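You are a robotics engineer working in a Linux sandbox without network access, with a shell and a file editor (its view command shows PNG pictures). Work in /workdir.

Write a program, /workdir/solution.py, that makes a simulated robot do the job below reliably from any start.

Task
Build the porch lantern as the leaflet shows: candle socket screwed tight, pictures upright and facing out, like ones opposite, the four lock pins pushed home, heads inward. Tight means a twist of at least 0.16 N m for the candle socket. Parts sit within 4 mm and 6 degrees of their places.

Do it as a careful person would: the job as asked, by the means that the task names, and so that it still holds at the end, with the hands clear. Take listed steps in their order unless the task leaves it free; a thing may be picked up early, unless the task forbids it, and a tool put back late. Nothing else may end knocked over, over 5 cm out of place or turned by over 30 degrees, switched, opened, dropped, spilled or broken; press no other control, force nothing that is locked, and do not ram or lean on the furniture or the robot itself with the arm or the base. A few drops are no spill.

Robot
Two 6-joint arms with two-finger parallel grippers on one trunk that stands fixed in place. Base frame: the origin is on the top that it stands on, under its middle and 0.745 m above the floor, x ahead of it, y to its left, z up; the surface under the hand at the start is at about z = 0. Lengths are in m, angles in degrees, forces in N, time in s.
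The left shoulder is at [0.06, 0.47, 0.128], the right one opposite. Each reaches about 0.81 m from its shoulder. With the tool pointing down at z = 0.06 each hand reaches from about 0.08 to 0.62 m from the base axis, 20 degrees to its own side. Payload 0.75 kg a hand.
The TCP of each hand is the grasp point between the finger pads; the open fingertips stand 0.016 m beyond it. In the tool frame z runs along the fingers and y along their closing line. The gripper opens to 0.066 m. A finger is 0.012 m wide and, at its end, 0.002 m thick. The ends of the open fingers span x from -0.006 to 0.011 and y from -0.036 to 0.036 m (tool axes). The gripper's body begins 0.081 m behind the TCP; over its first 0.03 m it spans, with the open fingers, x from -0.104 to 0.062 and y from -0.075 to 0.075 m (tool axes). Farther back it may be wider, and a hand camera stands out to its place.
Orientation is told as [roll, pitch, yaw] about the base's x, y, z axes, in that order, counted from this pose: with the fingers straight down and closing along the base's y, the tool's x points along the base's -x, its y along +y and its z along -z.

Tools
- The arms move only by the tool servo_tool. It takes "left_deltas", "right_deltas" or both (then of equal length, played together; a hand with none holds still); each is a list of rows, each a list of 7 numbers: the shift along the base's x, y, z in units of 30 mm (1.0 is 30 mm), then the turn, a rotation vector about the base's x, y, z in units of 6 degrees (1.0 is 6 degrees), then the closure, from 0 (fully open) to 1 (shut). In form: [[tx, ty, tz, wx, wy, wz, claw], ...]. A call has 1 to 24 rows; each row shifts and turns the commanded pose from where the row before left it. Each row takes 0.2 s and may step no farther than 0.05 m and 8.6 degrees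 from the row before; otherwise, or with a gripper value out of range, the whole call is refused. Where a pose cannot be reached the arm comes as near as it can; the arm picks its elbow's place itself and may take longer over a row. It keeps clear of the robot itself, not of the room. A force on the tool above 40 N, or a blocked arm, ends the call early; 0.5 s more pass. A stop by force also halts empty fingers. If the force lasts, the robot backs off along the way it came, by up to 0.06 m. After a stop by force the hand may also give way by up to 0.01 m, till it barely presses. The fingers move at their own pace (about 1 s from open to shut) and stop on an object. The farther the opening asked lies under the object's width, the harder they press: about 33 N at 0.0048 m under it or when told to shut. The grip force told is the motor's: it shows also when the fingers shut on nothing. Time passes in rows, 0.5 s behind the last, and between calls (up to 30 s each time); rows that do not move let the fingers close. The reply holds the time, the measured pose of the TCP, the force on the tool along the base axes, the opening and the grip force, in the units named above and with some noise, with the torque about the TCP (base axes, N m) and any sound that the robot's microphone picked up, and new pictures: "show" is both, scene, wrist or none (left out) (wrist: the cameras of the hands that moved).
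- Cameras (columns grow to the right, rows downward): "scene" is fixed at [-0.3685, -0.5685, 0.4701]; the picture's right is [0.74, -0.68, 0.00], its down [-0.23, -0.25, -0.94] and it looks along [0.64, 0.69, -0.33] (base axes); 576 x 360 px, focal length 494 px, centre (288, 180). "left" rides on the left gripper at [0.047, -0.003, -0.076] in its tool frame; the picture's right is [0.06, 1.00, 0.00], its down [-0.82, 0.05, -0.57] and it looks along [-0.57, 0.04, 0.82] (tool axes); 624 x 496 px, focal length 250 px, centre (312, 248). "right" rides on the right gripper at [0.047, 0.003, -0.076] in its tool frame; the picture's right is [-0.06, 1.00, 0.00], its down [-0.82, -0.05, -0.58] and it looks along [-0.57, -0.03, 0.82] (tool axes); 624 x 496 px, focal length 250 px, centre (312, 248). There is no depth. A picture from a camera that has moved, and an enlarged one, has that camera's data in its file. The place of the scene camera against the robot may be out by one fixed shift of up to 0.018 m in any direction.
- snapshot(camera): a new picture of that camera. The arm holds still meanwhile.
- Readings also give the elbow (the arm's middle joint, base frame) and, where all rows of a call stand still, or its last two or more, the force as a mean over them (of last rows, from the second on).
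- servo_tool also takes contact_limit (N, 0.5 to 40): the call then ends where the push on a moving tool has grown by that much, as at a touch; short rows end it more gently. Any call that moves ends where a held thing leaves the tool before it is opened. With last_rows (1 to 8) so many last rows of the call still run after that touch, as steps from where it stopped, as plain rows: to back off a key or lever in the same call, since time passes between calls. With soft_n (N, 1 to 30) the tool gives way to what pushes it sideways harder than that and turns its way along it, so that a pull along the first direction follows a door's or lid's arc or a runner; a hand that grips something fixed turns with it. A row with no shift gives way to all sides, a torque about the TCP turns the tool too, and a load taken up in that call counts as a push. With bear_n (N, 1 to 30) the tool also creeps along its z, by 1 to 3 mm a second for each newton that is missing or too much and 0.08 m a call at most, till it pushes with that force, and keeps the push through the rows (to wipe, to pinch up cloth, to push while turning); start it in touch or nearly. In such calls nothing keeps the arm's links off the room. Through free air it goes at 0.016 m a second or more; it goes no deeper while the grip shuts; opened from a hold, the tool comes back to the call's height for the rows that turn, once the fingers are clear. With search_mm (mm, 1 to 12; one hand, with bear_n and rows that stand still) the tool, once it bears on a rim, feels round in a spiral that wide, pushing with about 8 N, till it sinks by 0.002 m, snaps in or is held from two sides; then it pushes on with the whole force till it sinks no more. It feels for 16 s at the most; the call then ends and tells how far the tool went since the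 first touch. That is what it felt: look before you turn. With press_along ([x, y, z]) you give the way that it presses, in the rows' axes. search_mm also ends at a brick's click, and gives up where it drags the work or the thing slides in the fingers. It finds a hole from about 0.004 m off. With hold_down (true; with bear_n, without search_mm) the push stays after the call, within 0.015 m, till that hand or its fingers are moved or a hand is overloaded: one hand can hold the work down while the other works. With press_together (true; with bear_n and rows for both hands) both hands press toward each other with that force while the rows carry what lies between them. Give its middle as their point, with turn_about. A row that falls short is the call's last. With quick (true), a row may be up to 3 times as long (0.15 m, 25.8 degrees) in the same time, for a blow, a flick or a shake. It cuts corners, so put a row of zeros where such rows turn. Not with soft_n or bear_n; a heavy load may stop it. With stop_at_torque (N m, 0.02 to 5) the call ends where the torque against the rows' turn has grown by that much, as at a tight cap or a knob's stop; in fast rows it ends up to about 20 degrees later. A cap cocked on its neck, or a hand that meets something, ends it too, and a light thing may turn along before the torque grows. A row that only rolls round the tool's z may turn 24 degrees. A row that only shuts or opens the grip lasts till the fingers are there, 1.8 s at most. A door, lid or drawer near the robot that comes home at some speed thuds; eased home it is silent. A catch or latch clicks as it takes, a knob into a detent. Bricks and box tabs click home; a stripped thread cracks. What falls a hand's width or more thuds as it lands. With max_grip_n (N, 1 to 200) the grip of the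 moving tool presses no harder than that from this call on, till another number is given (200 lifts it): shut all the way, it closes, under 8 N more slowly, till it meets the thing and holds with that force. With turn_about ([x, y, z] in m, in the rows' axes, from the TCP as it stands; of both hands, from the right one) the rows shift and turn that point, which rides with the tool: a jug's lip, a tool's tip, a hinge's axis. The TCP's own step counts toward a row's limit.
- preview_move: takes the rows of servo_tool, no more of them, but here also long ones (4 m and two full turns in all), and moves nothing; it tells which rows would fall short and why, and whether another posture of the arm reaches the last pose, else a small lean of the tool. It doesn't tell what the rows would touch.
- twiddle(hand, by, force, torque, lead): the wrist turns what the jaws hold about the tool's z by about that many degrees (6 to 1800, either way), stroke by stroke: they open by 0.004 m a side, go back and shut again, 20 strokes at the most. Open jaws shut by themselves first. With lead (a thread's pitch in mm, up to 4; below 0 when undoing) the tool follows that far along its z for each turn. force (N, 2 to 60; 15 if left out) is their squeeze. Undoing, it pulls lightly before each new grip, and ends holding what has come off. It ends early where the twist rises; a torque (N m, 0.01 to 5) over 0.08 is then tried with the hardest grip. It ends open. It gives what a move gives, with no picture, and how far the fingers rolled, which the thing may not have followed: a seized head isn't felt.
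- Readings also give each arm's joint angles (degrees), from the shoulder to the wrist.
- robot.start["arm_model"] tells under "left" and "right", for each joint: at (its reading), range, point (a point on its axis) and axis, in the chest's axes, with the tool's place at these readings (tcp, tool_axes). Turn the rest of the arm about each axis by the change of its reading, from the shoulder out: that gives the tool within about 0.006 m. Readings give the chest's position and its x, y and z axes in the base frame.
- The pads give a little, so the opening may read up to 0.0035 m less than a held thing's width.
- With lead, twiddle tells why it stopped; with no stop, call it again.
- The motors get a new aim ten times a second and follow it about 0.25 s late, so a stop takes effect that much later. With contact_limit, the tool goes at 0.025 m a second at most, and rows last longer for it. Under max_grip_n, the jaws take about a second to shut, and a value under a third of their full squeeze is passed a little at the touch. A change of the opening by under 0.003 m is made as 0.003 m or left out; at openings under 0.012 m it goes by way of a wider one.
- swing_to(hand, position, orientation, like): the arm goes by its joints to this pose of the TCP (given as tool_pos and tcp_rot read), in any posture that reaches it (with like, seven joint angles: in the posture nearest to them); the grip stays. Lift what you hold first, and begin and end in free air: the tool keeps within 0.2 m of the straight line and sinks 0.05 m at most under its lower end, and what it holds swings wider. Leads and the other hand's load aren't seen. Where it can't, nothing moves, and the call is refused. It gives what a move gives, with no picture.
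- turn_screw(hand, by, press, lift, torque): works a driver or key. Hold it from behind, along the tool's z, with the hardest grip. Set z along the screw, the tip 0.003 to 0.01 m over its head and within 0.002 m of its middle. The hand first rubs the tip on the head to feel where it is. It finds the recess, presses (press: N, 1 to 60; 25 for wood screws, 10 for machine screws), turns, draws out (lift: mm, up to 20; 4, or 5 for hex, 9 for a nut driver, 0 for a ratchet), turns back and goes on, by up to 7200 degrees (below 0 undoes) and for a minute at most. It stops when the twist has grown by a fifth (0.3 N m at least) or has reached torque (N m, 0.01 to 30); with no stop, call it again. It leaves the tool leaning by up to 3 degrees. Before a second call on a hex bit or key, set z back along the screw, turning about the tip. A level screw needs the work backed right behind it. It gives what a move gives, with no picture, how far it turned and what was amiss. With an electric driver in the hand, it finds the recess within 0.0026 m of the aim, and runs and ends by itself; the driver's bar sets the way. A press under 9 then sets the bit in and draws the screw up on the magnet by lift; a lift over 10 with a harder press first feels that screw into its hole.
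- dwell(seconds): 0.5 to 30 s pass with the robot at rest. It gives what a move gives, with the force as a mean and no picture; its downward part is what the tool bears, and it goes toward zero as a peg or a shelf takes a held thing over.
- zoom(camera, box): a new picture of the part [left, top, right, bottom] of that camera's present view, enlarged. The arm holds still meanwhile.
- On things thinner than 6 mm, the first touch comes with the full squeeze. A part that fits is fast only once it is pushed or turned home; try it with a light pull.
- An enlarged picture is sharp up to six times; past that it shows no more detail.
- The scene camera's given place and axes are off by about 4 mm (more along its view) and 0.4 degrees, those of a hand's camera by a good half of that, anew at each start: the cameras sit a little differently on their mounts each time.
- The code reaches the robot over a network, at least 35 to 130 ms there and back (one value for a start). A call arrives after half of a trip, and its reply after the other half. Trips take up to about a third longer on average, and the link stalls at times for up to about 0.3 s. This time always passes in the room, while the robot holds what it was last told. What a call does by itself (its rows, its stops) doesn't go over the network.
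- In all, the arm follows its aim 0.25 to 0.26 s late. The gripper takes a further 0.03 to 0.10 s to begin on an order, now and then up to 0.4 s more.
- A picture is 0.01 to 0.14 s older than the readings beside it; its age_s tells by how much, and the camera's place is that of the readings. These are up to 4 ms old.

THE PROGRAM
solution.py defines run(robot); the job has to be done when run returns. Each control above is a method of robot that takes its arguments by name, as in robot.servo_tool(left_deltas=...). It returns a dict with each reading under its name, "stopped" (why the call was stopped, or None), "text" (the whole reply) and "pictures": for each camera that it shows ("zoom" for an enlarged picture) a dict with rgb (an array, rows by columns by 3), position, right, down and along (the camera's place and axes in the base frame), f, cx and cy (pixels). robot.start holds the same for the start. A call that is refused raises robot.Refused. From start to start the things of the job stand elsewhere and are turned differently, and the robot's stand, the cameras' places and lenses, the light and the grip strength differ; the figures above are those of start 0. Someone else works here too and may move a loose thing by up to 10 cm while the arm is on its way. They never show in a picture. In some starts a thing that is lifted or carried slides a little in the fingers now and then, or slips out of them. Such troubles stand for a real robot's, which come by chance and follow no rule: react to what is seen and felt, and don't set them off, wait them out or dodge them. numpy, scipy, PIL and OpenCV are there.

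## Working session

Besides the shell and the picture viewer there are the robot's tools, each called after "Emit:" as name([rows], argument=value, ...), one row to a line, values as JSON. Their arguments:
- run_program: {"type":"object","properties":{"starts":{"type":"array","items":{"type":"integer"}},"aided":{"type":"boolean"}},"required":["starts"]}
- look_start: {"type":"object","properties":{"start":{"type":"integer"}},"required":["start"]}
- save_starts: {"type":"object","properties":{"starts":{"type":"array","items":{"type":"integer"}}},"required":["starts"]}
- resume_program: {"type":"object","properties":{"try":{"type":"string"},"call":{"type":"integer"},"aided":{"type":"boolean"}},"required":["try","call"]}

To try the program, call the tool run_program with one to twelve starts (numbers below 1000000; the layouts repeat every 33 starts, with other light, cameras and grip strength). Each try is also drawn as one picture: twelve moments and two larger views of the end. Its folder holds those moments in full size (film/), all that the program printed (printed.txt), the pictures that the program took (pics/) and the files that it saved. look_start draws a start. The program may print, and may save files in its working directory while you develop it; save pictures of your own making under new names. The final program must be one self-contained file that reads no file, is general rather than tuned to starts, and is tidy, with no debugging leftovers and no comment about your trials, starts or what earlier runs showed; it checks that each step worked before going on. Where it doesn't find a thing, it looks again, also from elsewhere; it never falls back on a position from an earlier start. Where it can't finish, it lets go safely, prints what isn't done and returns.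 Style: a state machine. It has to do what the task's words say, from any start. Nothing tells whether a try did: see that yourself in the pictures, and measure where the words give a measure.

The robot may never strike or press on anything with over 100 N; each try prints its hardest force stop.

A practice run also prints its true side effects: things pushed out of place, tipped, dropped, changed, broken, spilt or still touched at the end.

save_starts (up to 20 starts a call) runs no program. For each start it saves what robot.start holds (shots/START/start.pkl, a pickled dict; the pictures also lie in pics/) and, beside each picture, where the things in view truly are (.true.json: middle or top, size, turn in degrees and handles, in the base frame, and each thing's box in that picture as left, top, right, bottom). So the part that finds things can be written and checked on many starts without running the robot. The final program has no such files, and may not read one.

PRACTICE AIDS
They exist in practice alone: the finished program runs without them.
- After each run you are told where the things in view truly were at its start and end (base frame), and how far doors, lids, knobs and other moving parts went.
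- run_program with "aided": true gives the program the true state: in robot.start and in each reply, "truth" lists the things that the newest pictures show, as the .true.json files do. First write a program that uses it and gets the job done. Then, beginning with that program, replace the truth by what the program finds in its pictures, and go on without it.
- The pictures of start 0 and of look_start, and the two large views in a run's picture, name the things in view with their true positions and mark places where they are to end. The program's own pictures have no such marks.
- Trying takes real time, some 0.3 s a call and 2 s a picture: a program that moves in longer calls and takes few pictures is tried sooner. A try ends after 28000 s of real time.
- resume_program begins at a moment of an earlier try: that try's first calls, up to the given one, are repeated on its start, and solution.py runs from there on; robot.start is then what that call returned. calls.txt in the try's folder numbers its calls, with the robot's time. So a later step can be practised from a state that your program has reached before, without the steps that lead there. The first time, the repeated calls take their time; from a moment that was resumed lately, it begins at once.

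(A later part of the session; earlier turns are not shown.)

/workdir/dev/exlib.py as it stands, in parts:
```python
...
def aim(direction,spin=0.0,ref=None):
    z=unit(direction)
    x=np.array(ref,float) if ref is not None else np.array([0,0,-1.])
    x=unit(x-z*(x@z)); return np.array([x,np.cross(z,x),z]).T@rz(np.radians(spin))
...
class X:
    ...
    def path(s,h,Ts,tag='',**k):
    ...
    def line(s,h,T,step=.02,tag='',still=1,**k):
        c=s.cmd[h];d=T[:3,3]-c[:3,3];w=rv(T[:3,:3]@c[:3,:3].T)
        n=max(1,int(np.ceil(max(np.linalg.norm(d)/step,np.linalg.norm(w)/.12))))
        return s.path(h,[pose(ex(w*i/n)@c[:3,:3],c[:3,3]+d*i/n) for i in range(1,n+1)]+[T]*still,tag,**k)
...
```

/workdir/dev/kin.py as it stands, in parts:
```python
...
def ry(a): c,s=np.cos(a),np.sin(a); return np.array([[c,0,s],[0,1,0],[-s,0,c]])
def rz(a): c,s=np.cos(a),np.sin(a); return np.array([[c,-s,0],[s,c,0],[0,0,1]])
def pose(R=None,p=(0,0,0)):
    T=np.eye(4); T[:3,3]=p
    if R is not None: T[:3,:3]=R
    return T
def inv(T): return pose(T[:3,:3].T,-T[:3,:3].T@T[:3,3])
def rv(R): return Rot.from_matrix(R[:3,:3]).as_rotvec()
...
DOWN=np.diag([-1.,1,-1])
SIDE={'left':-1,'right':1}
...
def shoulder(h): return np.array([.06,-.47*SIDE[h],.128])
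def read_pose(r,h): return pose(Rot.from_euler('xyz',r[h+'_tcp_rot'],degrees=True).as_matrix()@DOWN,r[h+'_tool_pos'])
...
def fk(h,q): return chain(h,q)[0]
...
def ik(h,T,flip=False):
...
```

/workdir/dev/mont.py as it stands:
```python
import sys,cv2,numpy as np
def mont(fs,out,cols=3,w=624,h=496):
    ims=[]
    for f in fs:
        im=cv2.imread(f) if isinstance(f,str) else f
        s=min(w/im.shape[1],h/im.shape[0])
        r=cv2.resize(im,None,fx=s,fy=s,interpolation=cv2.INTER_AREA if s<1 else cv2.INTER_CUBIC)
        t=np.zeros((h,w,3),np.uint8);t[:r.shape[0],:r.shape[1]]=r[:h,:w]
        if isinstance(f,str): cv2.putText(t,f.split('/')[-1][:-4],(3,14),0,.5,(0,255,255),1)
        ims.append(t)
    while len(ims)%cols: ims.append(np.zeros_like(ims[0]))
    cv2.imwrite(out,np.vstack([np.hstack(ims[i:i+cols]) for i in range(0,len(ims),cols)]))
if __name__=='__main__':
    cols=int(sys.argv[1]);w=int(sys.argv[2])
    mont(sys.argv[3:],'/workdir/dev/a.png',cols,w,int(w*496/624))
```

```bash
cd /workdir; grep -n "tiny\|small8" -r dev/*.py runs/009_start0/*.py 2>/dev/null | head -5; cat > dev/t.py <<'E'
import sys,pickle; sys.path.insert(0,'dev')
from kin import *
np.set_printoptions(precision=2,suppress=True,linewidth=220)
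log=pickle.load(open(f'runs/009_start0/log.pkl','rb'))
prev=None
for l in log[1:]:
    h='left' if 'left_deltas' in l['args'] else 'right'
    r=l['reply'];T=read_pose(r,h);c=l['cmd'][h]
    if l['tag'] in('zero','tiny1','tiny8','small8'):
        rows=np.array(l['args'][h+'_deltas']);print(l['tag'],len(rows),rows[0,:3]*30,(T[:3,3]-c[:3,3])*1e3,np.degrees(ik(h,c)-ik(h,T)))
E
python dev/t.py | cut -c1-150
```

```text
runs/009_start0/solution.py:117:    for i in range(12): x.path(h,[sh([0,0,.01*(-1)**i])],'tiny1')
runs/009_start0/solution.py:118:    for i in range(12): x.path(h,[sh([0,0,.01*(-1)**k]) for k in range(8)]+[T]*2,'tiny8')
runs/009_start0/solution.py:119:    for i in range(12): x.path(h,[sh([0,0,.3*(-1)**k]) for k in range(8)]+[T]*2,'small8')
zero 3 [ 0.  0. -0.] [ 0.5 -0.1 -5.7] [-0.46 -0.81  0.34  1.14 -0.75 -0.89]
zero 3 [0. 0. 0.] [ 0.5  0.  -5.7] [-0.46 -0.79  0.32  1.15 -0.75 -0.9 ]
zero 3 [0. 0. 0.] [ 0.4  0.1 -5.7] [-0.46 -0.77  0.28  1.14 -0.74 -0.89]
zero 3 [0. 0. 0.] [ 0.3  0.2 -5.6] [-0.45 -0.74  0.27  1.14 -0.76 -0.88]
zero 3 [0. 0. 0.] [ 0.3  0.3 -5.6] [-0.45 -0.72  0.25  1.14 -0.75 -0.89]
zero 3 [0. 0. 0.] [ 0.2  0.3 -5.5] [-0.44 -0.71  0.26  1.14 -0.77 -0.88]
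zero 3 [0. 0. 0.] [ 0.4  0.4 -5.5] [-0.48 -0.71  0.26  1.15 -0.77 -0.92]
zero 3 [0. 0. 0.] [ 0.3  0.5 -5.4] [-0.47 -0.69  0.24  1.15 -0.78 -0.91]
tiny1 1 [0.   0.   0.01] [ 0.3   0.5  -5.41] [-0.47 -0.69  0.24  1.15 -0.78 -0.91]
tiny1 1 [ 0.    0.   -0.02] [ 0.3   0.5  -5.29] [-0.47 -0.69  0.26  1.15 -0.8  -0.91]
tiny1 1 [0.   0.   0.02] [ 0.2   0.6  -5.31] [-0.46 -0.66  0.23  1.15 -0.79 -0.9 ]
tiny1 1 [ 0.    0.   -0.02] [ 0.2   0.6  -5.19] [-0.46 -0.66  0.25  1.15 -0.81 -0.9 ]
tiny1 1 [0.   0.   0.02] [ 0.2   0.6  -5.21] [-0.46 -0.6   0.14  1.14 -0.66 -0.89]
tiny1 1 [ 0.    0.   -0.02] [ 0.1   0.7  -5.09] [-0.45 -0.58  0.13  1.13 -0.68 -0.89]
tiny1 1 [0.   0.   0.02] [ 0.1   0.7  -5.11] [-0.45 -0.58  0.13  1.13 -0.68 -0.89]
tiny1 1 [ 0.    0.   -0.02] [ 0.1   0.7  -4.99] [-0.45 -0.58  0.15  1.13 -0.7  -0.89]
tiny1 1 [0.   0.   0.02] [-0.2   0.9  -4.81] [-0.42 -0.52  0.11  1.12 -0.72 -0.85]
tiny1 1 [ 0.    0.   -0.02] [-0.3   0.9  -4.79] [-0.41 -0.51  0.1   1.11 -0.72 -0.84]
tiny1 1 [0.   0.   0.02] [-0.3   0.9  -4.71] [-0.41 -0.51  0.12  1.11 -0.74 -0.84]
tiny1 1 [ 0.    0.   -0.02] [-0.3   0.9  -4.69] [-0.41 -0.51  0.12  1.11 -0.74 -0.84]
tiny8 10 [0.   0.   0.02] [-0.4  1.  -4.5] [-0.4  -0.48  0.12  1.11 -0.77 -0.83]
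tiny8 10 [0.   0.   0.01] [-0.4  1.1 -4.3] [-0.41 -0.4   0.03  1.1  -0.66 -0.83]
tiny8 10 [0.   0.   0.01] [-0.4  0.8 -4.2] [-0.39 -0.45  0.12  1.09 -0.69 -0.81]
tiny8 10 [0.   0.   0.01] [-0.4  0.9 -4. ] [-0.39 -0.43  0.13  1.09 -0.72 -0.82]
tiny8 10 [0.   0.   0.01] [-0.5  0.9 -3.8] [-0.38 -0.37  0.05  1.07 -0.62 -0.79]
tiny8 10 [0.   0.   0.01] [-0.5  1.  -3.7] [-0.38 -0.35  0.05  1.08 -0.63 -0.8 ]
tiny8 10 [0.   0.   0.01] [-0.5  1.3 -3.5] [-0.4  -0.3   0.02  1.09 -0.65 -0.83]
tiny8 10 [0.   0.   0.01] [-0.6  1.3 -3.3] [-0.39 -0.29  0.05  1.08 -0.69 -0.81]
tiny8 10 [0.   0.   0.01] [-0.6  1.4 -3.2] [-0.4  -0.27  0.05  1.09 -0.71 -0.82]
tiny8 10 [0.   0.   0.01] [-0.6  1.4 -3. ] [-0.39 -0.21 -0.02  1.08 -0.6  -0.81]
tiny8 10 [0.   0.   0.01] [-0.6  1.3 -2.8] [-0.38 -0.23  0.04  1.07 -0.64 -0.81]
tiny8 10 [0.   0.   0.01] [-0.6  1.3 -2.7] [-0.38 -0.22  0.05  1.07 -0.66 -0.81]
small8 10 [0.  0.  0.3] [-0.6  1.3 -2.5] [-0.41 -0.22  0.09  1.14 -0.69 -0.96]
small8 10 [0.  0.  0.3] [-0.5  1.2 -2.3] [-0.41 -0.19  0.05  1.14 -0.59 -0.96]
small8 10 [0.  0.  0.3] [-0.4  0.8 -2.2] [-0.4  -0.26  0.17  1.13 -0.63 -0.94]
small8 10 [0.  0.  0.3] [-0.4  0.7 -2.1] [-0.42 -0.28  0.21  1.2  -0.65 -1.08]
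small8 10 [0.  0.  0.3] [-0.3  0.7 -2.1] [-0.43 -0.29  0.22  1.21 -0.65 -1.1 ]
small8 10 [0.  0.  0.3] [-0.3  0.6 -2. ] [-0.43 -0.3   0.26  1.2  -0.67 -1.09]
small8 10 [0.  0.  0.3] [-0.3  0.6 -1.9] [-0.43 -0.3   0.27  1.2  -0.69 -1.09]
small8 10 [0.  0.  0.3] [-0.3  0.6 -1.9] [-0.43 -0.25  0.17  1.19 -0.55 -1.08]
small8 10 [0.  0.  0.3] [-0.3  0.6 -1.9] [-0.43 -0.25  0.17  1.19 -0.55 -1.08]
small8 10 [0.  0.  0.3] [-0.2  0.5 -1.7] [-0.43 -0.27  0.24  1.2  -0.59 -1.09]
small8 10 [0.  0.  0.3] [-0.3  0.5 -1.7] [-0.42 -0.26  0.23  1.19 -0.59 -1.08]
small8 10 [0.  0.  0.3] [-0.3  0.5 -1.7] [-0.42 -0.26  0.23  1.19 -0.59 -1.08]
```

```bash
cd /workdir; cat > dev/e6.py <<'E'
np.set_printoptions(precision=2,suppress=True,linewidth=200)
def tool(az,tilt,spin=0.0): return rz(np.radians(az))@ry(-np.radians(tilt))@DOWN@rz(np.radians(spin))
def run(robot):
    last=robot.start;cmd={h:read_pose(last,h) for h in SIDE}
    def go(A):
        nonlocal last
        rows={}
        for h,a in A.items():
            rr=[]
            for q in a:
                c=cmd[h];T=fk(h,q);rr.append([float(v) for v in [*((T[:3,3]-c[:3,3])/.03),*(rv(T[:3,:3]@c[:3,:3].T)/np.radians(6)),0]]);cmd[h]=T
            rows[h+'_deltas']=rr
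        last=robot.servo_tool(**rows)
        return np.degrees([ik(h,cmd[h])-ik(h,read_pose(last,h)) for h in SIDE])
    home={h:ik(h,pose(tool(SIDE[h]*40,30),[.3,-SIDE[h]*.25,.3])) for h in SIDE}
    D=np.radians([1,-1,1,1,-1,1.])
    for step,n in((.005,24),(.01,12),(.02,6),(.04,3),(.06,2),(.12,1),(.04,12),(.5,1)):
        go({h:[ik(h,cmd[h])+(home[h]-D*3-ik(h,cmd[h]))*(i+1)/20 for i in range(20)] for h in SIDE})
        go({h:[home[h]-D*(2-i) for i in range(3)] for h in SIDE})
        E=[]
        for k in range(14):
            E.append(go({h:[ik(h,cmd[h])+D*step*(i+1) for i in range(n)] for h in SIDE}))
        E=np.array(E);d=np.diff(E[3:],axis=0);print(step,n,'std of increments',d.std((0,1)),'\n   j1',E[:,0,0],'\n   j6',E[:,1,5])
E
cat dev/kin.py dev/e6.py > solution.py
```

```text
(no output)
```

Emit:
run_program(starts=[0])

```text
start 0: the program ran to its end; ended at 280 s after 128 calls; force stops 0; side effects: none; picture: runs/013_start0/film.png
truly, at the start (base frame, m): lantern base middle [0.323, 0.031, 0.021], turned -172.0 degrees; battery candle middle [0.212, 0.184, 0.037], turned -67.0 degrees; grooved post middle [0.375, 0.288, 0.105], turned -97.0 degrees; grooved post middle [0.439, 0.279, 0.105], turned -7.0 degrees; lock pin middle [0.278, 0.213, 0.008], turned -67.0 degrees; grooved post middle [0.367, 0.223, 0.105], turned -97.0 degrees; lock pin middle [0.135, -0.042, 0.008], turned -109.0 degrees; grooved post middle [0.431, 0.215, 0.105], turned -7.0 degrees; lock pin middle [0.498, 0.079, 0.008], turned -117.0 degrees; maple panel middle [0.253, -0.234, 0.078], turned -73.0 degrees; pine panel middle [0.288, -0.223, 0.078], turned -73.0 degrees; maple panel middle [0.379, -0.196, 0.078], turned -73.0 degrees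; pine panel middle [0.33, -0.211, 0.078], turned -73.0 degrees; lantern frame middle [0.376, 0.449, 0.022], turned 135.0 degrees; candle socket middle [0.563, -0.222, 0.015], turned 157.0 degrees; panel holder middle [0.313, -0.216, 0.013], turned -73.0 degrees
truly, at the end (base frame, m): lantern base middle [0.323, 0.031, 0.021], turned -172.0 degrees; battery candle middle [0.212, 0.184, 0.037], turned -67.0 degrees; grooved post middle [0.375, 0.288, 0.105], turned -97.0 degrees; lock pin middle [0.149, 0.308, 0.008], turned -122.0 degrees; grooved post middle [0.439, 0.279, 0.105], turned -7.0 degrees; lock pin middle [0.278, 0.213, 0.008], turned -67.0 degrees; grooved post middle [0.367, 0.223, 0.105], turned -97.0 degrees; lock pin middle [0.135, -0.042, 0.008], turned -109.0 degrees; grooved post middle [0.431, 0.215, 0.105], turned -7.0 degrees; lock pin middle [0.498, 0.079, 0.008], turned -117.0 degrees; maple panel middle [0.253, -0.234, 0.078], turned -73.0 degrees; pine panel middle [0.288, -0.223, 0.078], turned -73.0 degrees; maple panel middle [0.379, -0.196, 0.078], turned -73.0 degrees; pine panel middle [0.33, -0.211, 0.078], turned -73.0 degrees; lantern frame middle [0.376, 0.449, 0.022], turned 135.0 degrees; candle socket middle [0.563, -0.222, 0.015], turned 157.0 degrees
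0.005 24 std of increments [0.19 0.06 0.09 0.31 0.19 0.26] 
   j1 [-0.62 -0.2  -0.04  0.1   0.7   0.78  0.96  1.15  1.77  1.95  1.99  2.11  2.52  2.72] 
   j6 [0.88 1.85 2.15 2.42 2.49 2.94 3.08 2.95 3.44 3.45 3.82 3.93 3.93 3.83]
0.01 12 std of increments [0.15 0.17 0.17 0.28 0.16 0.16] 
   j1 [2.67 2.76 2.88 2.91 2.89 2.93 3.06 3.01 3.   2.93 2.86 2.93 3.15 3.09] 
   j6 [4.04 3.8  4.19 4.18 4.27 4.17 4.17 3.96 3.75 3.98 3.77 3.98 3.73 3.47]
0.02 6 std of increments [0.22 0.12 0.14 0.38 0.19 0.41] 
   j1 [2.89 2.98 3.05 2.7  2.89 3.04 2.74 2.6  2.48 2.81 2.81 2.59 2.58 2.51] 
   j6 [3.44 3.98 4.33 4.14 3.89 3.8  3.63 4.03 4.38 4.05 3.66 3.45 4.42 4.06]
0.04 3 std of increments [0.19 0.1  0.13 0.3  0.16 0.31] 
   j1 [2.22 2.51 2.69 2.44 2.12 2.17 2.35 2.41 2.23 2.32 2.3  2.09 2.1  2.4 ] 
   j6 [3.95 4.33 4.3  4.42 3.9  4.25 3.73 3.55 3.59 3.87 3.9  3.86 3.96 3.73]
0.06 2 std of increments [0.12 0.11 0.1  0.28 0.12 0.27] 
   j1 [2.19 2.14 2.25 2.37 2.05 2.14 2.26 2.18 2.23 2.19 2.29 2.14 2.21 2.21] 
   j6 [3.9  3.47 3.25 3.09 3.72 3.8  3.58 3.61 3.49 3.43 4.11 3.93 3.7  3.5 ]
0.12 1 std of increments [0.17 0.1  0.11 0.23 0.11 0.26] 
   j1 [2.41 2.3  2.15 2.23 2.35 2.38 2.27 2.35 2.45 2.26 2.29 2.41 2.34 2.44] 
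   j6 [3.46 3.34 3.53 3.57 3.7  3.64 3.85 4.11 3.43 3.66 3.62 3.44 3.97 3.97]
0.04 12 std of increments [0.25 0.17 0.22 0.34 0.17 0.47] 
   j1 [2.38 2.3  2.01 1.95 1.93 2.13 2.32 2.41 2.57 2.88 3.18 3.19 3.67 3.63] 
   j6 [3.66 3.75 3.57 2.97 3.03 4.04 3.68 3.06 3.43 2.8  3.13 2.82 3.65 3.65]
0.5 1 std of increments [0.24 0.13 0.15 0.28 0.14 0.37] 
   j1 [3.63 3.73 3.67 3.44 3.29 3.8  3.54 3.63 3.48 3.59 3.73 3.75 3.83 4.04] 
   j6 [3.06 3.2  3.06 3.21 3.02 3.26 3.5  3.12 3.45 2.95 3.83 4.   3.61 3.19]
```

```bash
cd /workdir; cat > dev/e6.py <<'E'
import pickle
np.set_printoptions(precision=2,suppress=True,linewidth=250)
def tool(az,tilt,spin=0.0): return rz(np.radians(az))@ry(-np.radians(tilt))@DOWN@rz(np.radians(spin))
def run(robot):
    for h in SIDE:
        T=pose(tool(SIDE[h]*40,30),[.3,-SIDE[h]*.25,.3]);last=robot.swing_to(hand=h,position=list(T[:3,3]),orientation=list(Rot.from_matrix(T[:3,:3]@DOWN).as_euler('xyz',degrees=True)))
    log=[]
    for name,d,n,m in (('y.3',[0,.3,0,0,0,0],1,24),('y.9',[0,-.9,0,0,0,0],1,16),('rz.12',[0,0,0,0,0,.12],1,20),('z-.3',[0,0,-.3,0,0,0],1,20),('y.04',[0,.04,0,0,0,0],24,6),('y-.07',[0,-.07,0,0,0,0],24,6),('y.13',[0,.13,0,0,0,0],24,6),('rz.02',[0,0,0,0,0,-.02],24,6),('rz.07',[0,0,0,0,0,.07],24,6)):
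        row=[v/30 for v in d[:3]]+[v/6 for v in d[3:]]+[0];pre=[np.sign(v)*.2 for v in row]
        last=robot.servo_tool(left_deltas=[pre],right_deltas=[pre]);E=[]
        for k in range(m):
            r=robot.servo_tool(left_deltas=[row]*n,right_deltas=[row]*n);log.append((name,d,n,{a:b for a,b in r.items() if a!='pictures'}))
            E.append([np.r_[(read_pose(r,h)-read_pose(last,h))[:3,3]*1e3,np.degrees(rv(read_pose(r,h)@inv(read_pose(last,h))))] for h in SIDE]);last=r
        E=np.array(E);print(name,n,'mean/row',E[1:].mean((0,1))/n,'std',E[1:].std((0,1)));print('   ',E[:,0,np.abs(d).argmax()])
    pickle.dump(log,open('log.pkl','wb'))
E
cat dev/kin.py dev/e6.py > solution.py
```

```text
(no output)
```

Emit:
run_program(starts=[0])

```text
start 0: the program ran to its end; ended at 230 s after 121 calls; force stops 0; side effects: none; picture: runs/014_start0/film.png
truly, at the start (base frame, m): lantern base middle [0.323, 0.031, 0.021], turned -172.0 degrees; battery candle middle [0.212, 0.184, 0.037], turned -67.0 degrees; grooved post middle [0.375, 0.288, 0.105], turned -97.0 degrees; grooved post middle [0.439, 0.279, 0.105], turned -7.0 degrees; lock pin middle [0.278, 0.213, 0.008], turned -67.0 degrees; grooved post middle [0.367, 0.223, 0.105], turned -97.0 degrees; lock pin middle [0.135, -0.042, 0.008], turned -109.0 degrees; grooved post middle [0.431, 0.215, 0.105], turned -7.0 degrees; lock pin middle [0.498, 0.079, 0.008], turned -117.0 degrees; maple panel middle [0.253, -0.234, 0.078], turned -73.0 degrees; pine panel middle [0.288, -0.223, 0.078], turned -73.0 degrees; maple panel middle [0.379, -0.196, 0.078], turned -73.0 degrees; pine panel middle [0.33, -0.211, 0.078], turned -73.0 degrees; lantern frame middle [0.376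, 0.449, 0.022], turned 135.0 degrees; candle socket middle [0.563, -0.222, 0.015], turned 157.0 degrees; panel holder middle [0.313, -0.216, 0.013], turned -73.0 degrees
truly, at the end (base frame, m): lantern base middle [0.323, 0.031, 0.021], turned -172.0 degrees; battery candle middle [0.212, 0.184, 0.037], turned -67.0 degrees; grooved post middle [0.375, 0.288, 0.105], turned -97.0 degrees; lock pin middle [0.149, 0.308, 0.008], turned -122.0 degrees; grooved post middle [0.439, 0.279, 0.105], turned -7.0 degrees; lock pin middle [0.278, 0.213, 0.008], turned -67.0 degrees; grooved post middle [0.367, 0.223, 0.105], turned -97.0 degrees; lock pin middle [0.135, -0.042, 0.008], turned -109.0 degrees; grooved post middle [0.431, 0.215, 0.105], turned -7.0 degrees; lock pin middle [0.498, 0.079, 0.008], turned -117.0 degrees; maple panel middle [0.253, -0.234, 0.078], turned -73.0 degrees; pine panel middle [0.288, -0.223, 0.078], turned -73.0 degrees; maple panel middle [0.379, -0.196, 0.078], turned -73.0 degrees; pine panel middle [0.33, -0.211, 0.078], turned -73.0 degrees; lantern frame middle [0.376, 0.449, 0.022], turned 135.0 degrees; candle socket middle [0.563, -0.222, 0.015], turned 157.0 degrees
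y.3 1 mean/row [-0.05  0.28 -0.03  0.    0.    0.  ] std [0.19 0.26 0.28 0.03 0.04 0.03]
    [1.4 0.  0.1 0.2 0.4 0.4 0.2 0.  1.  0.1 0.1 0.1 0.1 0.2 0.1 0.4 0.3 0.1 0.3 0.1 0.5 0.7 0.5 0.1]
y.9 1 mean/row [ 0.06 -0.87  0.01  0.01  0.   -0.  ] std [0.4  0.54 0.44 0.05 0.07 0.05]
    [-0.4 -0.4 -0.9 -0.5 -1.1 -0.8 -0.1 -2.  -1.3 -0.3 -0.2 -0.7 -1.  -1.1 -0.7 -1.2]
rz.12 1 mean/row [-0.02 -0.05  0.03 -0.01 -0.    0.13] std [0.2  0.19 0.12 0.03 0.03 0.23]
    [-0.05  0.    0.6   0.    0.    0.    0.    0.55  0.05  0.    0.   -0.05  0.6   0.    0.    0.    0.    0.6   0.    0.  ]
z-.3 1 mean/row [-0.01 -0.02 -0.34  0.    0.    0.  ] std [0.13 0.1  0.43 0.04 0.04 0.01]
    [-1.9  0.  -0.2 -1.3 -0.2 -0.1 -0.1 -0.1 -0.1 -0.1 -0.1 -1.  -0.2 -0.9 -0.2 -0.1 -0.2 -0.2 -1.1 -0.2]
y.04 24 mean/row [-0.    0.01 -0.   -0.    0.    0.  ] std [0.15 0.14 0.09 0.04 0.03 0.04]
    [0.5 0.4 0.3 0.2 0.2 0.1]
y-.07 24 mean/row [-0.  -0.1 -0.   0.   0.   0. ] std [0.52 0.56 0.52 0.07 0.06 0.05]
    [-2.5 -1.7 -2.7 -3.5 -1.5 -2.6]
y.13 24 mean/row [ 0.01  0.1   0.    0.   -0.   -0.  ] std [0.54 0.52 0.78 0.11 0.11 0.03]
    [1.8 3.  2.5 2.5 3.  2. ]
rz.02 24 mean/row [-0.    0.    0.   -0.   -0.   -0.02] std [0.46 0.49 0.15 0.13 0.17 0.21]
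    [-0.65 -0.1  -0.6  -0.65 -0.54 -0.55]
rz.07 24 mean/row [-0.01 -0.01  0.   -0.    0.    0.07] std [0.84 0.82 0.38 0.19 0.24 0.2 ]
    [1.8  1.7  1.75 1.79 1.25 1.85]
```

```bash
cd /workdir; cat > dev/e6.py <<'E'
np.set_printoptions(precision=2,suppress=True,linewidth=250)
def tool(az,tilt,spin=0.0): return rz(np.radians(az))@ry(-np.radians(tilt))@DOWN@rz(np.radians(spin))
def run(robot):
    cmd={};q={}
    for h,T in (('left',pose(tool(-40,0,-70),[.3,.25,.28])),('right',pose(tool(0,20),[.46,-.47,.3]))):
        last=robot.swing_to(hand=h,position=list(T[:3,3]),orientation=list(Rot.from_matrix(T[:3,:3]@DOWN).as_euler('xyz',degrees=True)));cmd[h]=T;q[h]=ik(h,T)
    def step(a,b):
        rows={}
        q['left'][5]+=np.radians(a);q['right'][0]+=b/400
        for h in SIDE:
            c=cmd[h];T=fk(h,q[h]);d=(T[:3,3]-c[:3,3]).round(4);w=rv(T[:3,:3]@c[:3,:3].T);cmd[h]=pose(T[:3,:3],c[:3,3]+d)
            rows[h+'_deltas']=[[float(v) for v in [*(d/.03),*(w/np.radians(6)),0]]]
        r=robot.servo_tool(**rows)
        return np.degrees(q['left'][5]-ik('left',read_pose(r,'left'))[5]),(q['right'][0]-ik('right',read_pose(r,'right'))[0])*400
    step(3,8)
    for s in (.65,.8,1,1.15,1.3,1.5,1.8,2.2,2.6,3.2,4,5):
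        E=np.array([step(s,s*1.745) for k in range(6)]);print(s,'j6 deg',E[:,0],'  j1 mm',E[:,1])
E
cat dev/kin.py dev/e6.py > solution.py
```

```text
(no output)
```

Emit:
run_program(starts=[0])

```text
start 0: the program ran to its end; ended at 59 s after 75 calls; force stops 0; side effects: none; picture: runs/015_start0/film.png
truly, at the start (base frame, m): lantern base middle [0.323, 0.031, 0.021], turned -172.0 degrees; battery candle middle [0.212, 0.184, 0.037], turned -67.0 degrees; grooved post middle [0.375, 0.288, 0.105], turned -97.0 degrees; grooved post middle [0.439, 0.279, 0.105], turned -7.0 degrees; lock pin middle [0.278, 0.213, 0.008], turned -67.0 degrees; grooved post middle [0.367, 0.223, 0.105], turned -97.0 degrees; lock pin middle [0.135, -0.042, 0.008], turned -109.0 degrees; grooved post middle [0.431, 0.215, 0.105], turned -7.0 degrees; lock pin middle [0.498, 0.079, 0.008], turned -117.0 degrees; maple panel middle [0.253, -0.234, 0.078], turned -73.0 degrees; pine panel middle [0.288, -0.223, 0.078], turned -73.0 degrees; maple panel middle [0.379, -0.196, 0.078], turned -73.0 degrees; pine panel middle [0.33, -0.211, 0.078], turned -73.0 degrees; lantern frame middle [0.376, 0.449, 0.022], turned 135.0 degrees; candle socket middle [0.563, -0.222, 0.015], turned 157.0 degrees; panel holder middle [0.313, -0.216, 0.013], turned -73.0 degrees
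truly, at the end (base frame, m): lantern base middle [0.323, 0.031, 0.021], turned -172.0 degrees; battery candle middle [0.212, 0.184, 0.037], turned -67.0 degrees; grooved post middle [0.375, 0.288, 0.105], turned -97.0 degrees; grooved post middle [0.439, 0.279, 0.105], turned -7.0 degrees; lock pin middle [0.278, 0.213, 0.008], turned -67.0 degrees; grooved post middle [0.367, 0.223, 0.105], turned -97.0 degrees; lock pin middle [0.135, -0.042, 0.008], turned -109.0 degrees; grooved post middle [0.431, 0.215, 0.105], turned -7.0 degrees; lock pin middle [0.498, 0.079, 0.008], turned -117.0 degrees; maple panel middle [0.253, -0.234, 0.078], turned -73.0 degrees; pine panel middle [0.288, -0.223, 0.078], turned -73.0 degrees; maple panel middle [0.379, -0.196, 0.078], turned -73.0 degrees; pine panel middle [0.33, -0.211, 0.078], turned -73.0 degrees; lantern frame middle [0.376, 0.449, 0.022], turned 135.0 degrees; candle socket middle [0.563, -0.222, 0.015], turned 157.0 degrees; post holder middle [0.403, 0.251, 0.016], turned -97.0 degrees
0.65 j6 deg [-0.05  0.11  0.26  0.32  0.27  0.22]   j1 mm [1.72 2.04 1.63 2.25 1.65 1.6 ]
0.8 j6 deg [ 0.03  0.31 -0.04  0.26  0.14  0.05]   j1 mm [1.5  1.14 0.21 1.26 1.25 0.35]
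1 j6 deg [0.26 0.38 0.16 0.27 0.38 0.36]   j1 mm [ 0.4  -0.08  0.28 -0.53  0.38  1.56]
1.15 j6 deg [0.23 0.5  0.42 0.49 0.35 0.38]   j1 mm [ 1.08  1.2  -0.12  1.87  0.53  1.36]
1.3 j6 deg [0.5  0.61 0.3  0.09 0.5  0.28]   j1 mm [ 0.05  1.07 -0.04  1.28 -0.21  2.04]
1.5 j6 deg [0.39 0.41 0.31 0.39 0.52 0.19]   j1 mm [ 1.57  0.51  0.85 -0.01  0.16 -1.17]
1.8 j6 deg [ 0.31 -0.02  0.2   0.29  0.07  0.48]   j1 mm [0.01 0.08 0.24 0.1  1.36 0.49]
2.2 j6 deg [0.07 0.27 0.25 0.25 0.24 0.26]   j1 mm [1.38 1.65 0.17 0.71 1.69 1.66]
2.6 j6 deg [0.04 0.26 0.24 0.45 0.13 0.35]   j1 mm [2.4  2.12 2.76 3.69 1.89 2.21]
3.2 j6 deg [0.43 0.16 0.25 0.33 0.26 0.53]   j1 mm [0.82 2.33 0.93 1.75 0.24 1.91]
4 j6 deg [0.45 0.64 0.53 0.65 0.22 0.26]   j1 mm [ 1.3   1.61  1.29  1.39 -0.12  0.74]
5 j6 deg [0.43 0.11 0.07 0.46 0.25 0.45]   j1 mm [0.33 3.1  2.04 1.86 1.63 1.79]
```

```bash
cd /workdir
mkdir -p src; cat > src/a_base.py <<'E'
"""Builds the porch lantern with two arms.

The program keeps one estimate of both arms' calibration and of the pose of every part, and
improves it by fitting edge models of the parts to each picture. A state machine works through
the leaflet; every state checks its result by sight and touch before the next one begins.
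"""
import itertools

import cv2
import numpy as np
from scipy.spatial import ConvexHull
from scipy.spatial.transform import Rotation

MM = 0.001
DEG = np.pi / 180
UP = np.array([0.0, 0.0, 1.0])
TOOL_DOWN = np.diag([-1.0, 1.0, -1.0])
RANDOM = np.random.default_rng(0)
norm = np.linalg.norm


class StepFailed(Exception):
    """A step did not give the result that it was meant to give."""


# ---------------------------------------------------------------- poses

def rot_x(angle):
    c, s = np.cos(angle), np.sin(angle)
    return np.array([[1, 0, 0], [0, c, -s], [0, s, c]])


def rot_y(angle):
    c, s = np.cos(angle), np.sin(angle)
    return np.array([[c, 0, s], [0, 1, 0], [-s, 0, c]])


def rot_z(angle):
    c, s = np.cos(angle), np.sin(angle)
    return np.array([[c, -s, 0], [s, c, 0], [0, 0, 1]])


def turn(vector):
    """Rotation matrix of a rotation vector."""
    return cv2.Rodrigues(np.array(vector, float))[0]


def turn_vector(matrix):
    """Rotation vector of a rotation or a pose."""
    return Rotation.from_matrix(matrix[:3, :3]).as_rotvec()


def pose(position=(0, 0, 0), rotation=None):
    result = np.eye(4)
    result[:3, 3] = position
    if rotation is not None:
        result[:3, :3] = rotation
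    return result


def inverse(frame):
    return pose(-frame[:3, :3].T @ frame[:3, 3], frame[:3, :3].T)


def apply(frame, points):
    return np.asarray(points) @ frame[:3, :3].T + frame[:3, 3]


def raised(frame, height):
    return pose(UP * height) @ frame


def small_pose(step):
    """Pose of a six-vector: a shift and a rotation vector."""
    return pose(step[:3], turn(step[3:]))


def difference(start, end):
    """Six-vector that leads from one pose to another, in the axes of the first."""
    between = inverse(start) @ end
    return np.r_[between[:3, 3], turn_vector(between)]


def blend(start, end, share):
    return start @ small_pose(difference(start, end) * share)


def adjoint(frame):
    """Takes a small motion in a frame's own axes to the axes of its parent."""
    (x, y, z), rotation = frame[:3, 3], frame[:3, :3]
    result = np.zeros((6, 6))
    result[:3, :3] = result[3:, 3:] = rotation
    result[:3, 3:] = np.array([[0, -z, y], [z, 0, -x], [-y, x, 0]]) @ rotation
    return result


def spread(shift, angle):
    """Covariance of a pose from its standard deviations in mm and degrees."""
    return np.diag(np.r_[np.ones(3) * shift * MM, np.ones(3) * angle * DEG] ** 2)


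def yaw_of(frame):
    return np.arctan2(frame[1, 0], frame[0, 0])


def tilt_of(frame):
    return np.arccos(np.clip(frame[2, 2], -1, 1))


def tool_rotation(heading, lean, spin=0.0):
    """Tool that points down, leaned towards a heading and spun about its own axis."""
    return rot_z(heading) @ rot_y(-lean) @ TOOL_DOWN @ rot_z(spin)


# ---------------------------------------------------------------- arm kinematics

UPPER_ARM = np.array([0.06, 0.0, 0.3])
FOREARM = 0.3
HAND = 0.1997
JOINT_LOW = np.array([-150, -100, 14, -170, 9, -170]) * DEG
JOINT_HIGH = np.array([150, 69, 170, 170, 125.5, 170]) * DEG


def links(joints):
    """Poses of the upper arm, the forearm and the tool, seen from the shoulder."""
    upper = rot_z(joints[0]) @ rot_y(joints[1])
    fore = upper @ rot_y(joints[2])
    hand = fore @ rot_z(joints[3]) @ rot_y(joints[4]) @ rot_z(joints[5])
    elbow = upper @ UPPER_ARM
    tool = elbow + fore[:, 2] * FOREARM + hand[:, 2] * HAND
    return pose(rotation=upper), pose(elbow, fore), pose(tool, hand)


def forward(joints):
    return links(joints)[2]


def joint_twists(joints):
    """The tool's motion about the shoulder for a unit turn of each joint."""
    upper, fore, tool = links(joints)
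    wrist = tool[:3, 3] - HAND * tool[:3, 2]
    points = np.array([upper[:3, 3], upper[:3, 3], fore[:3, 3], wrist, wrist, wrist])
    axes = np.array([UP, upper[:3, 1], upper[:3, 1], fore[:3, 2],
                     fore[:3, :3] @ rot_z(joints[3])[:, 1], tool[:3, 2]])
    return np.vstack([np.cross(points, axes).T, axes.T])


def solve_joints(tool):
    """Joint angles for a tool pose seen from the shoulder; beyond reach the arm is stretched."""
    wrist = tool[:3, 3] - HAND * tool[:3, 2]
    upper, crank = norm(UPPER_ARM), np.arctan2(UPPER_ARM[0], UPPER_ARM[2])
    cosine = (wrist @ wrist - upper ** 2 - FOREARM ** 2) / (2 * upper * FOREARM)
    bend = np.arccos(min(max(cosine, -1), 1))
    slope = np.arctan2(np.hypot(wrist[0], wrist[1]), wrist[2])
    slope -= np.arctan2(FOREARM * np.sin(bend), upper + FOREARM * np.cos(bend))
    waist = np.arctan2(wrist[1], wrist[0])
    rest = (rot_z(waist) @ rot_y(slope + bend)).T @ tool[:3, :3]
    return np.array([waist, slope - crank, bend + crank, np.arctan2(rest[1, 2], rest[0, 2]),
                     np.arccos(min(max(rest[2, 2], -1), 1)), np.arctan2(rest[2, 1], -rest[2, 0])])


E
cat > src/b_shapes.py <<'E'
# ---------------------------------------------------------------- shapes (lengths in mm)

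def rectangle(half_x, half_y, z, x=0.0, y=0.0):
    return np.array([(x + a * half_x, y + b * half_y, z)
                     for a, b in ((-1, -1), (1, -1), (1, 1), (-1, 1))], float)


def circle(radius, z, corners=32):
    angles = np.arange(corners) * 2 * np.pi / corners
    return np.c_[radius * np.cos(angles), radius * np.sin(angles), np.full(corners, z)]


def box(half_x, half_y, low, high, x=0.0, y=0.0):
    return np.r_[rectangle(half_x, half_y, low, x, y), rectangle(half_x, half_y, high, x, y)]


def drum(radius, low, high):
    return np.r_[circle(radius, low, 12), circle(radius, high, 12)]


def outline(corners):
    return list(zip(corners, np.roll(corners, -1, axis=0)))


def uprights(corners):
    return list(zip(*np.split(corners, 2)))


def wires(corners):
    low, high = np.split(corners, 2)
    return outline(low) + outline(high) + uprights(corners)


def along(edges, spacing):
    """Points spread over line segments, with the index of the segment of each."""
    counts = np.maximum(np.round(spacing), 1).astype(int)
    index = np.repeat(np.arange(len(edges)), counts)
    share = (np.arange(len(index)) - (np.cumsum(counts) - counts)[index] + 0.5) / counts[index]
    return edges[index, 0] + (edges[index, 1] - edges[index, 0]) * share[:, None], index


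class Shape:
    """Convex solids for collisions and sight lines, and the edges that show in a picture.

    A solid is given by its corners, a tube by its radius and the heights of its ends.
    """

    def __init__(self, solids, edges=(), tubes=(), colour=None, symmetry=1, grain=6):
        self.colour, self.symmetry = colour, symmetry
        self.edges = np.array(edges, float).reshape(-1, 2, 3) * MM
        self.tubes = np.array(tubes, float).reshape(-1, 3) * MM
        self.corners = np.vstack(solids) * MM
        self.centre = (self.corners.min(0) + self.corners.max(0)) / 2
        self.radius = norm(self.corners - self.centre, axis=1).max()
        hulls = [ConvexHull(np.array(solid) * MM) for solid in solids]
        planes = [np.unique(hull.equations.round(7), axis=0) for hull in hulls]
        most = max(len(faces) for faces in planes)
        self.planes = np.array([np.resize(faces, (most, 4)) for faces in planes])
        sides = np.vstack([hull.points[hull.simplices[:, pair]]
                           for hull in hulls for pair in ([0, 1], [1, 2], [0, 2])])
        points, _ = along(sides, norm(sides[:, 1] - sides[:, 0], axis=1) / (grain * MM / 2))
        points = np.r_[self.corners, points]
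        _, first = np.unique(np.round(points / (grain * MM)), axis=0, return_index=True)
        self.skin = points[np.union1d(first, np.arange(len(self.corners)))]

    def distance(self, points):
        """Lower bound of each point's distance from the shape; negative inside."""
        return (self.planes[..., :3] @ points.T + self.planes[..., 3:]).max(1).min(0)

    def blocks(self, points, eye, margin):
        """Which of the points the shape, grown by a margin, hides from an eye."""
        start = self.planes[..., :3] @ points.T + self.planes[..., 3:] - margin
        slope = self.planes[..., :3] @ (eye - points).T
        crossing = -start / np.where(np.abs(slope) < 1e-12, 1e-12, slope)
        enter = np.where(slope < 0, crossing, 0).max(1).clip(0)
        leave = np.where(slope >= 0, crossing, 1).min(1).clip(None, 1)
        return (leave > enter).any(0)

    def contours(self, eye):
        """The edges, with the outlines of the tubes as an eye sees them."""
        lines = [self.edges]
        for radius, low, high in self.tubes:
            half = np.arccos(min(radius / max(np.hypot(eye[0], eye[1]), 1e-6), 1))
            for angle in np.arctan2(eye[1], eye[0]) + np.array([-half, half]):
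                x, y = radius * np.cos(angle), radius * np.sin(angle)
                lines.append([[(x, y, low), (x, y, high)]])
        return np.concatenate(lines)


PITCH = 60
BASE_TOP = 32
STUD_TOP = 42
POST_FOOT = 22
POST_BODY = 137
POST_TOP = 171
FRAME_THICKNESS = 12
PANEL_HALF_WIDTH = 53
PANEL_HEIGHT = 139
SOCKET_HEIGHT = 30
CORNERS = ((-PITCH, -PITCH), (PITCH, -PITCH), (PITCH, PITCH), (-PITCH, PITCH))


def base_shape(half=80, low=8, mortise=7.2, stud=4):
    plate = box(half, half, low, BASE_TOP)
    edges = wires(plate) + outline(circle(stud - 1, STUD_TOP, 12))
    for x, y in CORNERS:
        edges += outline(rectangle(mortise, mortise, BASE_TOP, x, y))
    return Shape([plate, box(half - 6, half - 6, 0, low), drum(stud, BASE_TOP, STUD_TOP)], edges,
                 [(stud, BASE_TOP, STUD_TOP - 1)], 'dark', 4)


def post_shape(half=11, body=POST_BODY, top=POST_TOP, foot=POST_FOOT, tenon=6, groove=3.4,
               bevel=1.7, hole=3, hole_low=12, hole_high=20):
    """Origin at the lower shoulder; grooves on the +x and +y faces, pin hole along x."""
    shaft = box(half, half, 0, body)
    head, heel = box(tenon, tenon, body, top - 2), box(tenon, tenon, 2 - foot, 0)
    edges = wires(shaft) + uprights(head) + uprights(heel)
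    edges += outline(rectangle(tenon - bevel, tenon - bevel, top))
    edges += outline(rectangle(tenon - bevel, tenon - bevel, -foot))
    for side in (-1, 1):
        edges += [((half, side * groove, 0), (half, side * groove, body)),
                  ((side * groove, half, 0), (side * groove, half, body))]
        window = rectangle((hole_high - hole_low) / 2, hole, side * tenon,
                           body + (hole_low + hole_high) / 2)
        edges += outline(window[:, ::-1])
    tips = [np.r_[block, rectangle(tenon - bevel, tenon - bevel, z)]
            for block, z in ((head, top), (heel, -foot))]
    return Shape([shaft] + tips, edges, colour='red', grain=5)


def panel_shape(half=PANEL_HALF_WIDTH, thick=2.5, height=PANEL_HEIGHT, stile=8, low=10, high=10):
    """Origin in the middle of the lower edge; the picture faces -y."""
    slab = box(half, thick, 0, height)
    edges = wires(slab)
    for side in (-thick, thick):
        window = rectangle(half - stile, (height - low - high) / 2, side,
                           y=(height + low - high) / 2)
        edges += outline(window[:, [0, 2, 1]])
    return Shape([slab], edges, colour='pale')


def frame_shape(half=76, thick=FRAME_THICKNESS, hole=7, window=40, bar=12, bow=22, top=44):
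    """Origin in the middle of the underside; the handle runs along x."""
    plate = box(half, half, 0, thick)
    edges = wires(plate)
    for x, y in CORNERS:
        edges += outline(rectangle(hole, hole, thick, x, y))
    for side in (-1, 1):
        edges += outline(rectangle(window, (window - bar) / 2, thick, y=side * (window + bar) / 2))
    handle = [box(bow + 3, 3, top - 6, top)] + [box(3, 3, thick, top, x) for x in (-bow, bow)]
    return Shape([plate] + handle, edges, colour='dark', symmetry=2)


def socket_shape(radius=21, bore=19, neck=12, low=12):
    edges = outline(circle(radius, SOCKET_HEIGHT)) + outline(circle(bore, SOCKET_HEIGHT))
    edges += outline(circle(radius, low)) + outline(circle(neck, 0, 24))
    return Shape([drum(radius, low, SOCKET_HEIGHT), drum(neck, 0, low)], edges,
                 [(radius, low, SOCKET_HEIGHT), (neck, 0, low)], 'brass', 0)


def candle_shape(radius=17, height=55):
    edges = outline(circle(radius, 0)) + outline(circle(radius, height))
    return Shape([drum(radius, 0, height), drum(3, height, 73)], edges, [(radius, 0, height)],
                 'pale', 0)


def pin_shape(back=12, half=6, height=16, shank=2.5, low=0, high=7, taper=22, tip=1.2):
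    """Origin on the ground under the front of the head; the tip points along +x."""
    head = box(back / 2, half, 0, height, -back / 2)
    length = 40 - back
    plan = np.array([(0, -shank), (taper, -shank), (length, -tip), (length, tip), (taper, shank),
                     (0, shank)])
    stem = np.r_[np.c_[plan, np.full(6, low)], np.c_[plan, np.full(6, high)]]
    edges = wires(head) + outline(stem[:6])[:-1] + outline(stem[6:])[:-1]
    return Shape([head, stem], edges, colour='pale', grain=4)


def block_shape(half_x, half_y, height, symmetry):
    block = box(half_x, half_y, 0, height)
    return Shape([block], wires(block), colour='pale', symmetry=symmetry, grain=8)


BASE, POST, PANEL, FRAME = base_shape(), post_shape(), panel_shape(), frame_shape()
SOCKET, CANDLE, PIN = socket_shape(), candle_shape(), pin_shape()
POST_HOLDER, PANEL_HOLDER = block_shape(56, 56, 31, 4), block_shape(62, 82, 26, 2)

FINGER = Shape([np.r_[rectangle(6, 1, 16, y=1), rectangle(20, 12, -50, 6, 13),
                      rectangle(24, 14, -81, 6, 15)]], grain=5)
PALM = Shape([box(40, 60, -115, -81), box(45, 28, -150, -81, -62), box(15, 20, -110, -81, 48),
              box(35, 35, -225, -115)], grain=12)
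FOREARM_LINK = Shape([box(28, 32, -30, 300)], grain=20)
UPPER_LINK = Shape([np.r_[box(30, 40, -30, 300), box(30, 40, 270, 330, 60)]], grain=25)


E
cat > dev/geo.py <<'E'
import sys,pickle,glob,json; sys.path.insert(0,'/workdir/dev')
exec(open('/workdir/src/a_base.py').read()+open('/workdir/src/b_shapes.py').read())
np.set_printoptions(precision=3,suppress=True,linewidth=200)
from mont import mont
ns={};exec(open('/workdir/dev/kin.py').read()+open('/workdir/dev/exlib.py').read(),ns)
st=pickle.load(open('/workdir/shots/0/start.pkl','rb'))
def load(run):
    log=pickle.load(open(f'/workdir/runs/{run}_start0/log.pkl','rb'));fs=[f for f in sorted(glob.glob(f'/workdir/runs/{run}_start0/pics/*.png')) if '/000_' not in f]
    out={}
    for f,l in zip(fs,[l for l in log if l['pics']]):
        h=l['args']['camera'];p=dict(list(l['pics'].values())[0]);p['rgb']=cv2.imread(f)[:,:,::-1].copy();p['h']=h;p['last']=l['last']
        if h=='scene': p['C']=ns['campose'](p)
        else:
            M=inverse(ns['read_pose'](st,h))@ns['campose'](st['pictures'][h]);p['M']=M;p['C']=ns['true_of'](h,ns['campose'](p)@inverse(M))@M
        out[f.split('/')[-1][:3]]=p
    return out
def proj(p,M,X): Y=apply(M,X);return Y[...,:2]/Y[...,2:]*p['f']+[p['cx']-.5,p['cy']-.5]
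def hull_edges(shape):
    E=[]
    for P in shape.planes:
        V=shape.corners[np.abs((shape.corners@P[:,:3].T+P[:,3]).max(1))<1e-6];P=np.unique(P,axis=0);on=np.abs(V@P[:,:3].T+P[:,3])<1e-6
        E+=[(V[i],V[j]) for i in range(len(V)) for j in range(i) if (on[i]&on[j]).sum()>=2]
    return np.array(E)
def canvas(p,s=2,gamma=.7): return cv2.resize((255*(p['rgb'][:,:,::-1]/255.)**gamma).astype(np.uint8),None,fx=s,fy=s,interpolation=cv2.INTER_CUBIC)
def draw(im,p,M,E,col=(0,255,0),s=2):
    X,i=along(E,np.full(len(E),30));d=(E[i,1]-E[i,0])/60;ok=apply(M,X)[:,2]>.012
    for a,b in zip((proj(p,M,(X-d)[ok])+.5)*s-.5,(proj(p,M,(X+d)[ok])+.5)*s-.5): cv2.line(im,tuple((a*16).astype(int)),tuple((b*16).astype(int)),col,1,cv2.LINE_AA,4)
    return im
E
cat > dev/t.py <<'E'
exec(open('/workdir/dev/geo.py').read())
P=load('007');P2=load('011');ims=[]
for p in [P[k] for k in('004','007','013','016','008','012')]:
    h=p['h'];im=canvas(p,gamma=.55);own=p is P['008'] or p is P['012'];g=h if own else [a for a in('left','right') if a!=h][0]
    w=p['last'][g+'_grip_width'];T=ns['true_of'](g,ns['read_pose'](p['last'],g))
    o,c,b=ns['_cal'](g);T=T@inverse(c);M=inverse(p['C'])@T;print(h,g,w,inverse(M)[:3,3])
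    for s in(0,np.pi): 
        F=FINGER;E=hull_edges(F)+[0,w/2,0];E[...,1]*=np.cos(s);draw(im,p,M,E)
    if not own: draw(im,p,M,hull_edges(PALM),(0,200,255))
    ims.append(im)
mont(ims,'/workdir/dev/a.png',3,624,496)
E
python dev/t.py
```

```text
right left 0.066 [-0.0657 -0.3788  0.0174]
right left 0.066 [-0.3791  0.0633  0.0202]
right left 0.0 [-0.3799  0.0635  0.0196]
right left 0.0 [-0.0638 -0.3795  0.0186]
left left 0.066 [ 0.0464 -0.003  -0.0757]
left left 0.0 [ 0.0463 -0.0028 -0.0754]
```

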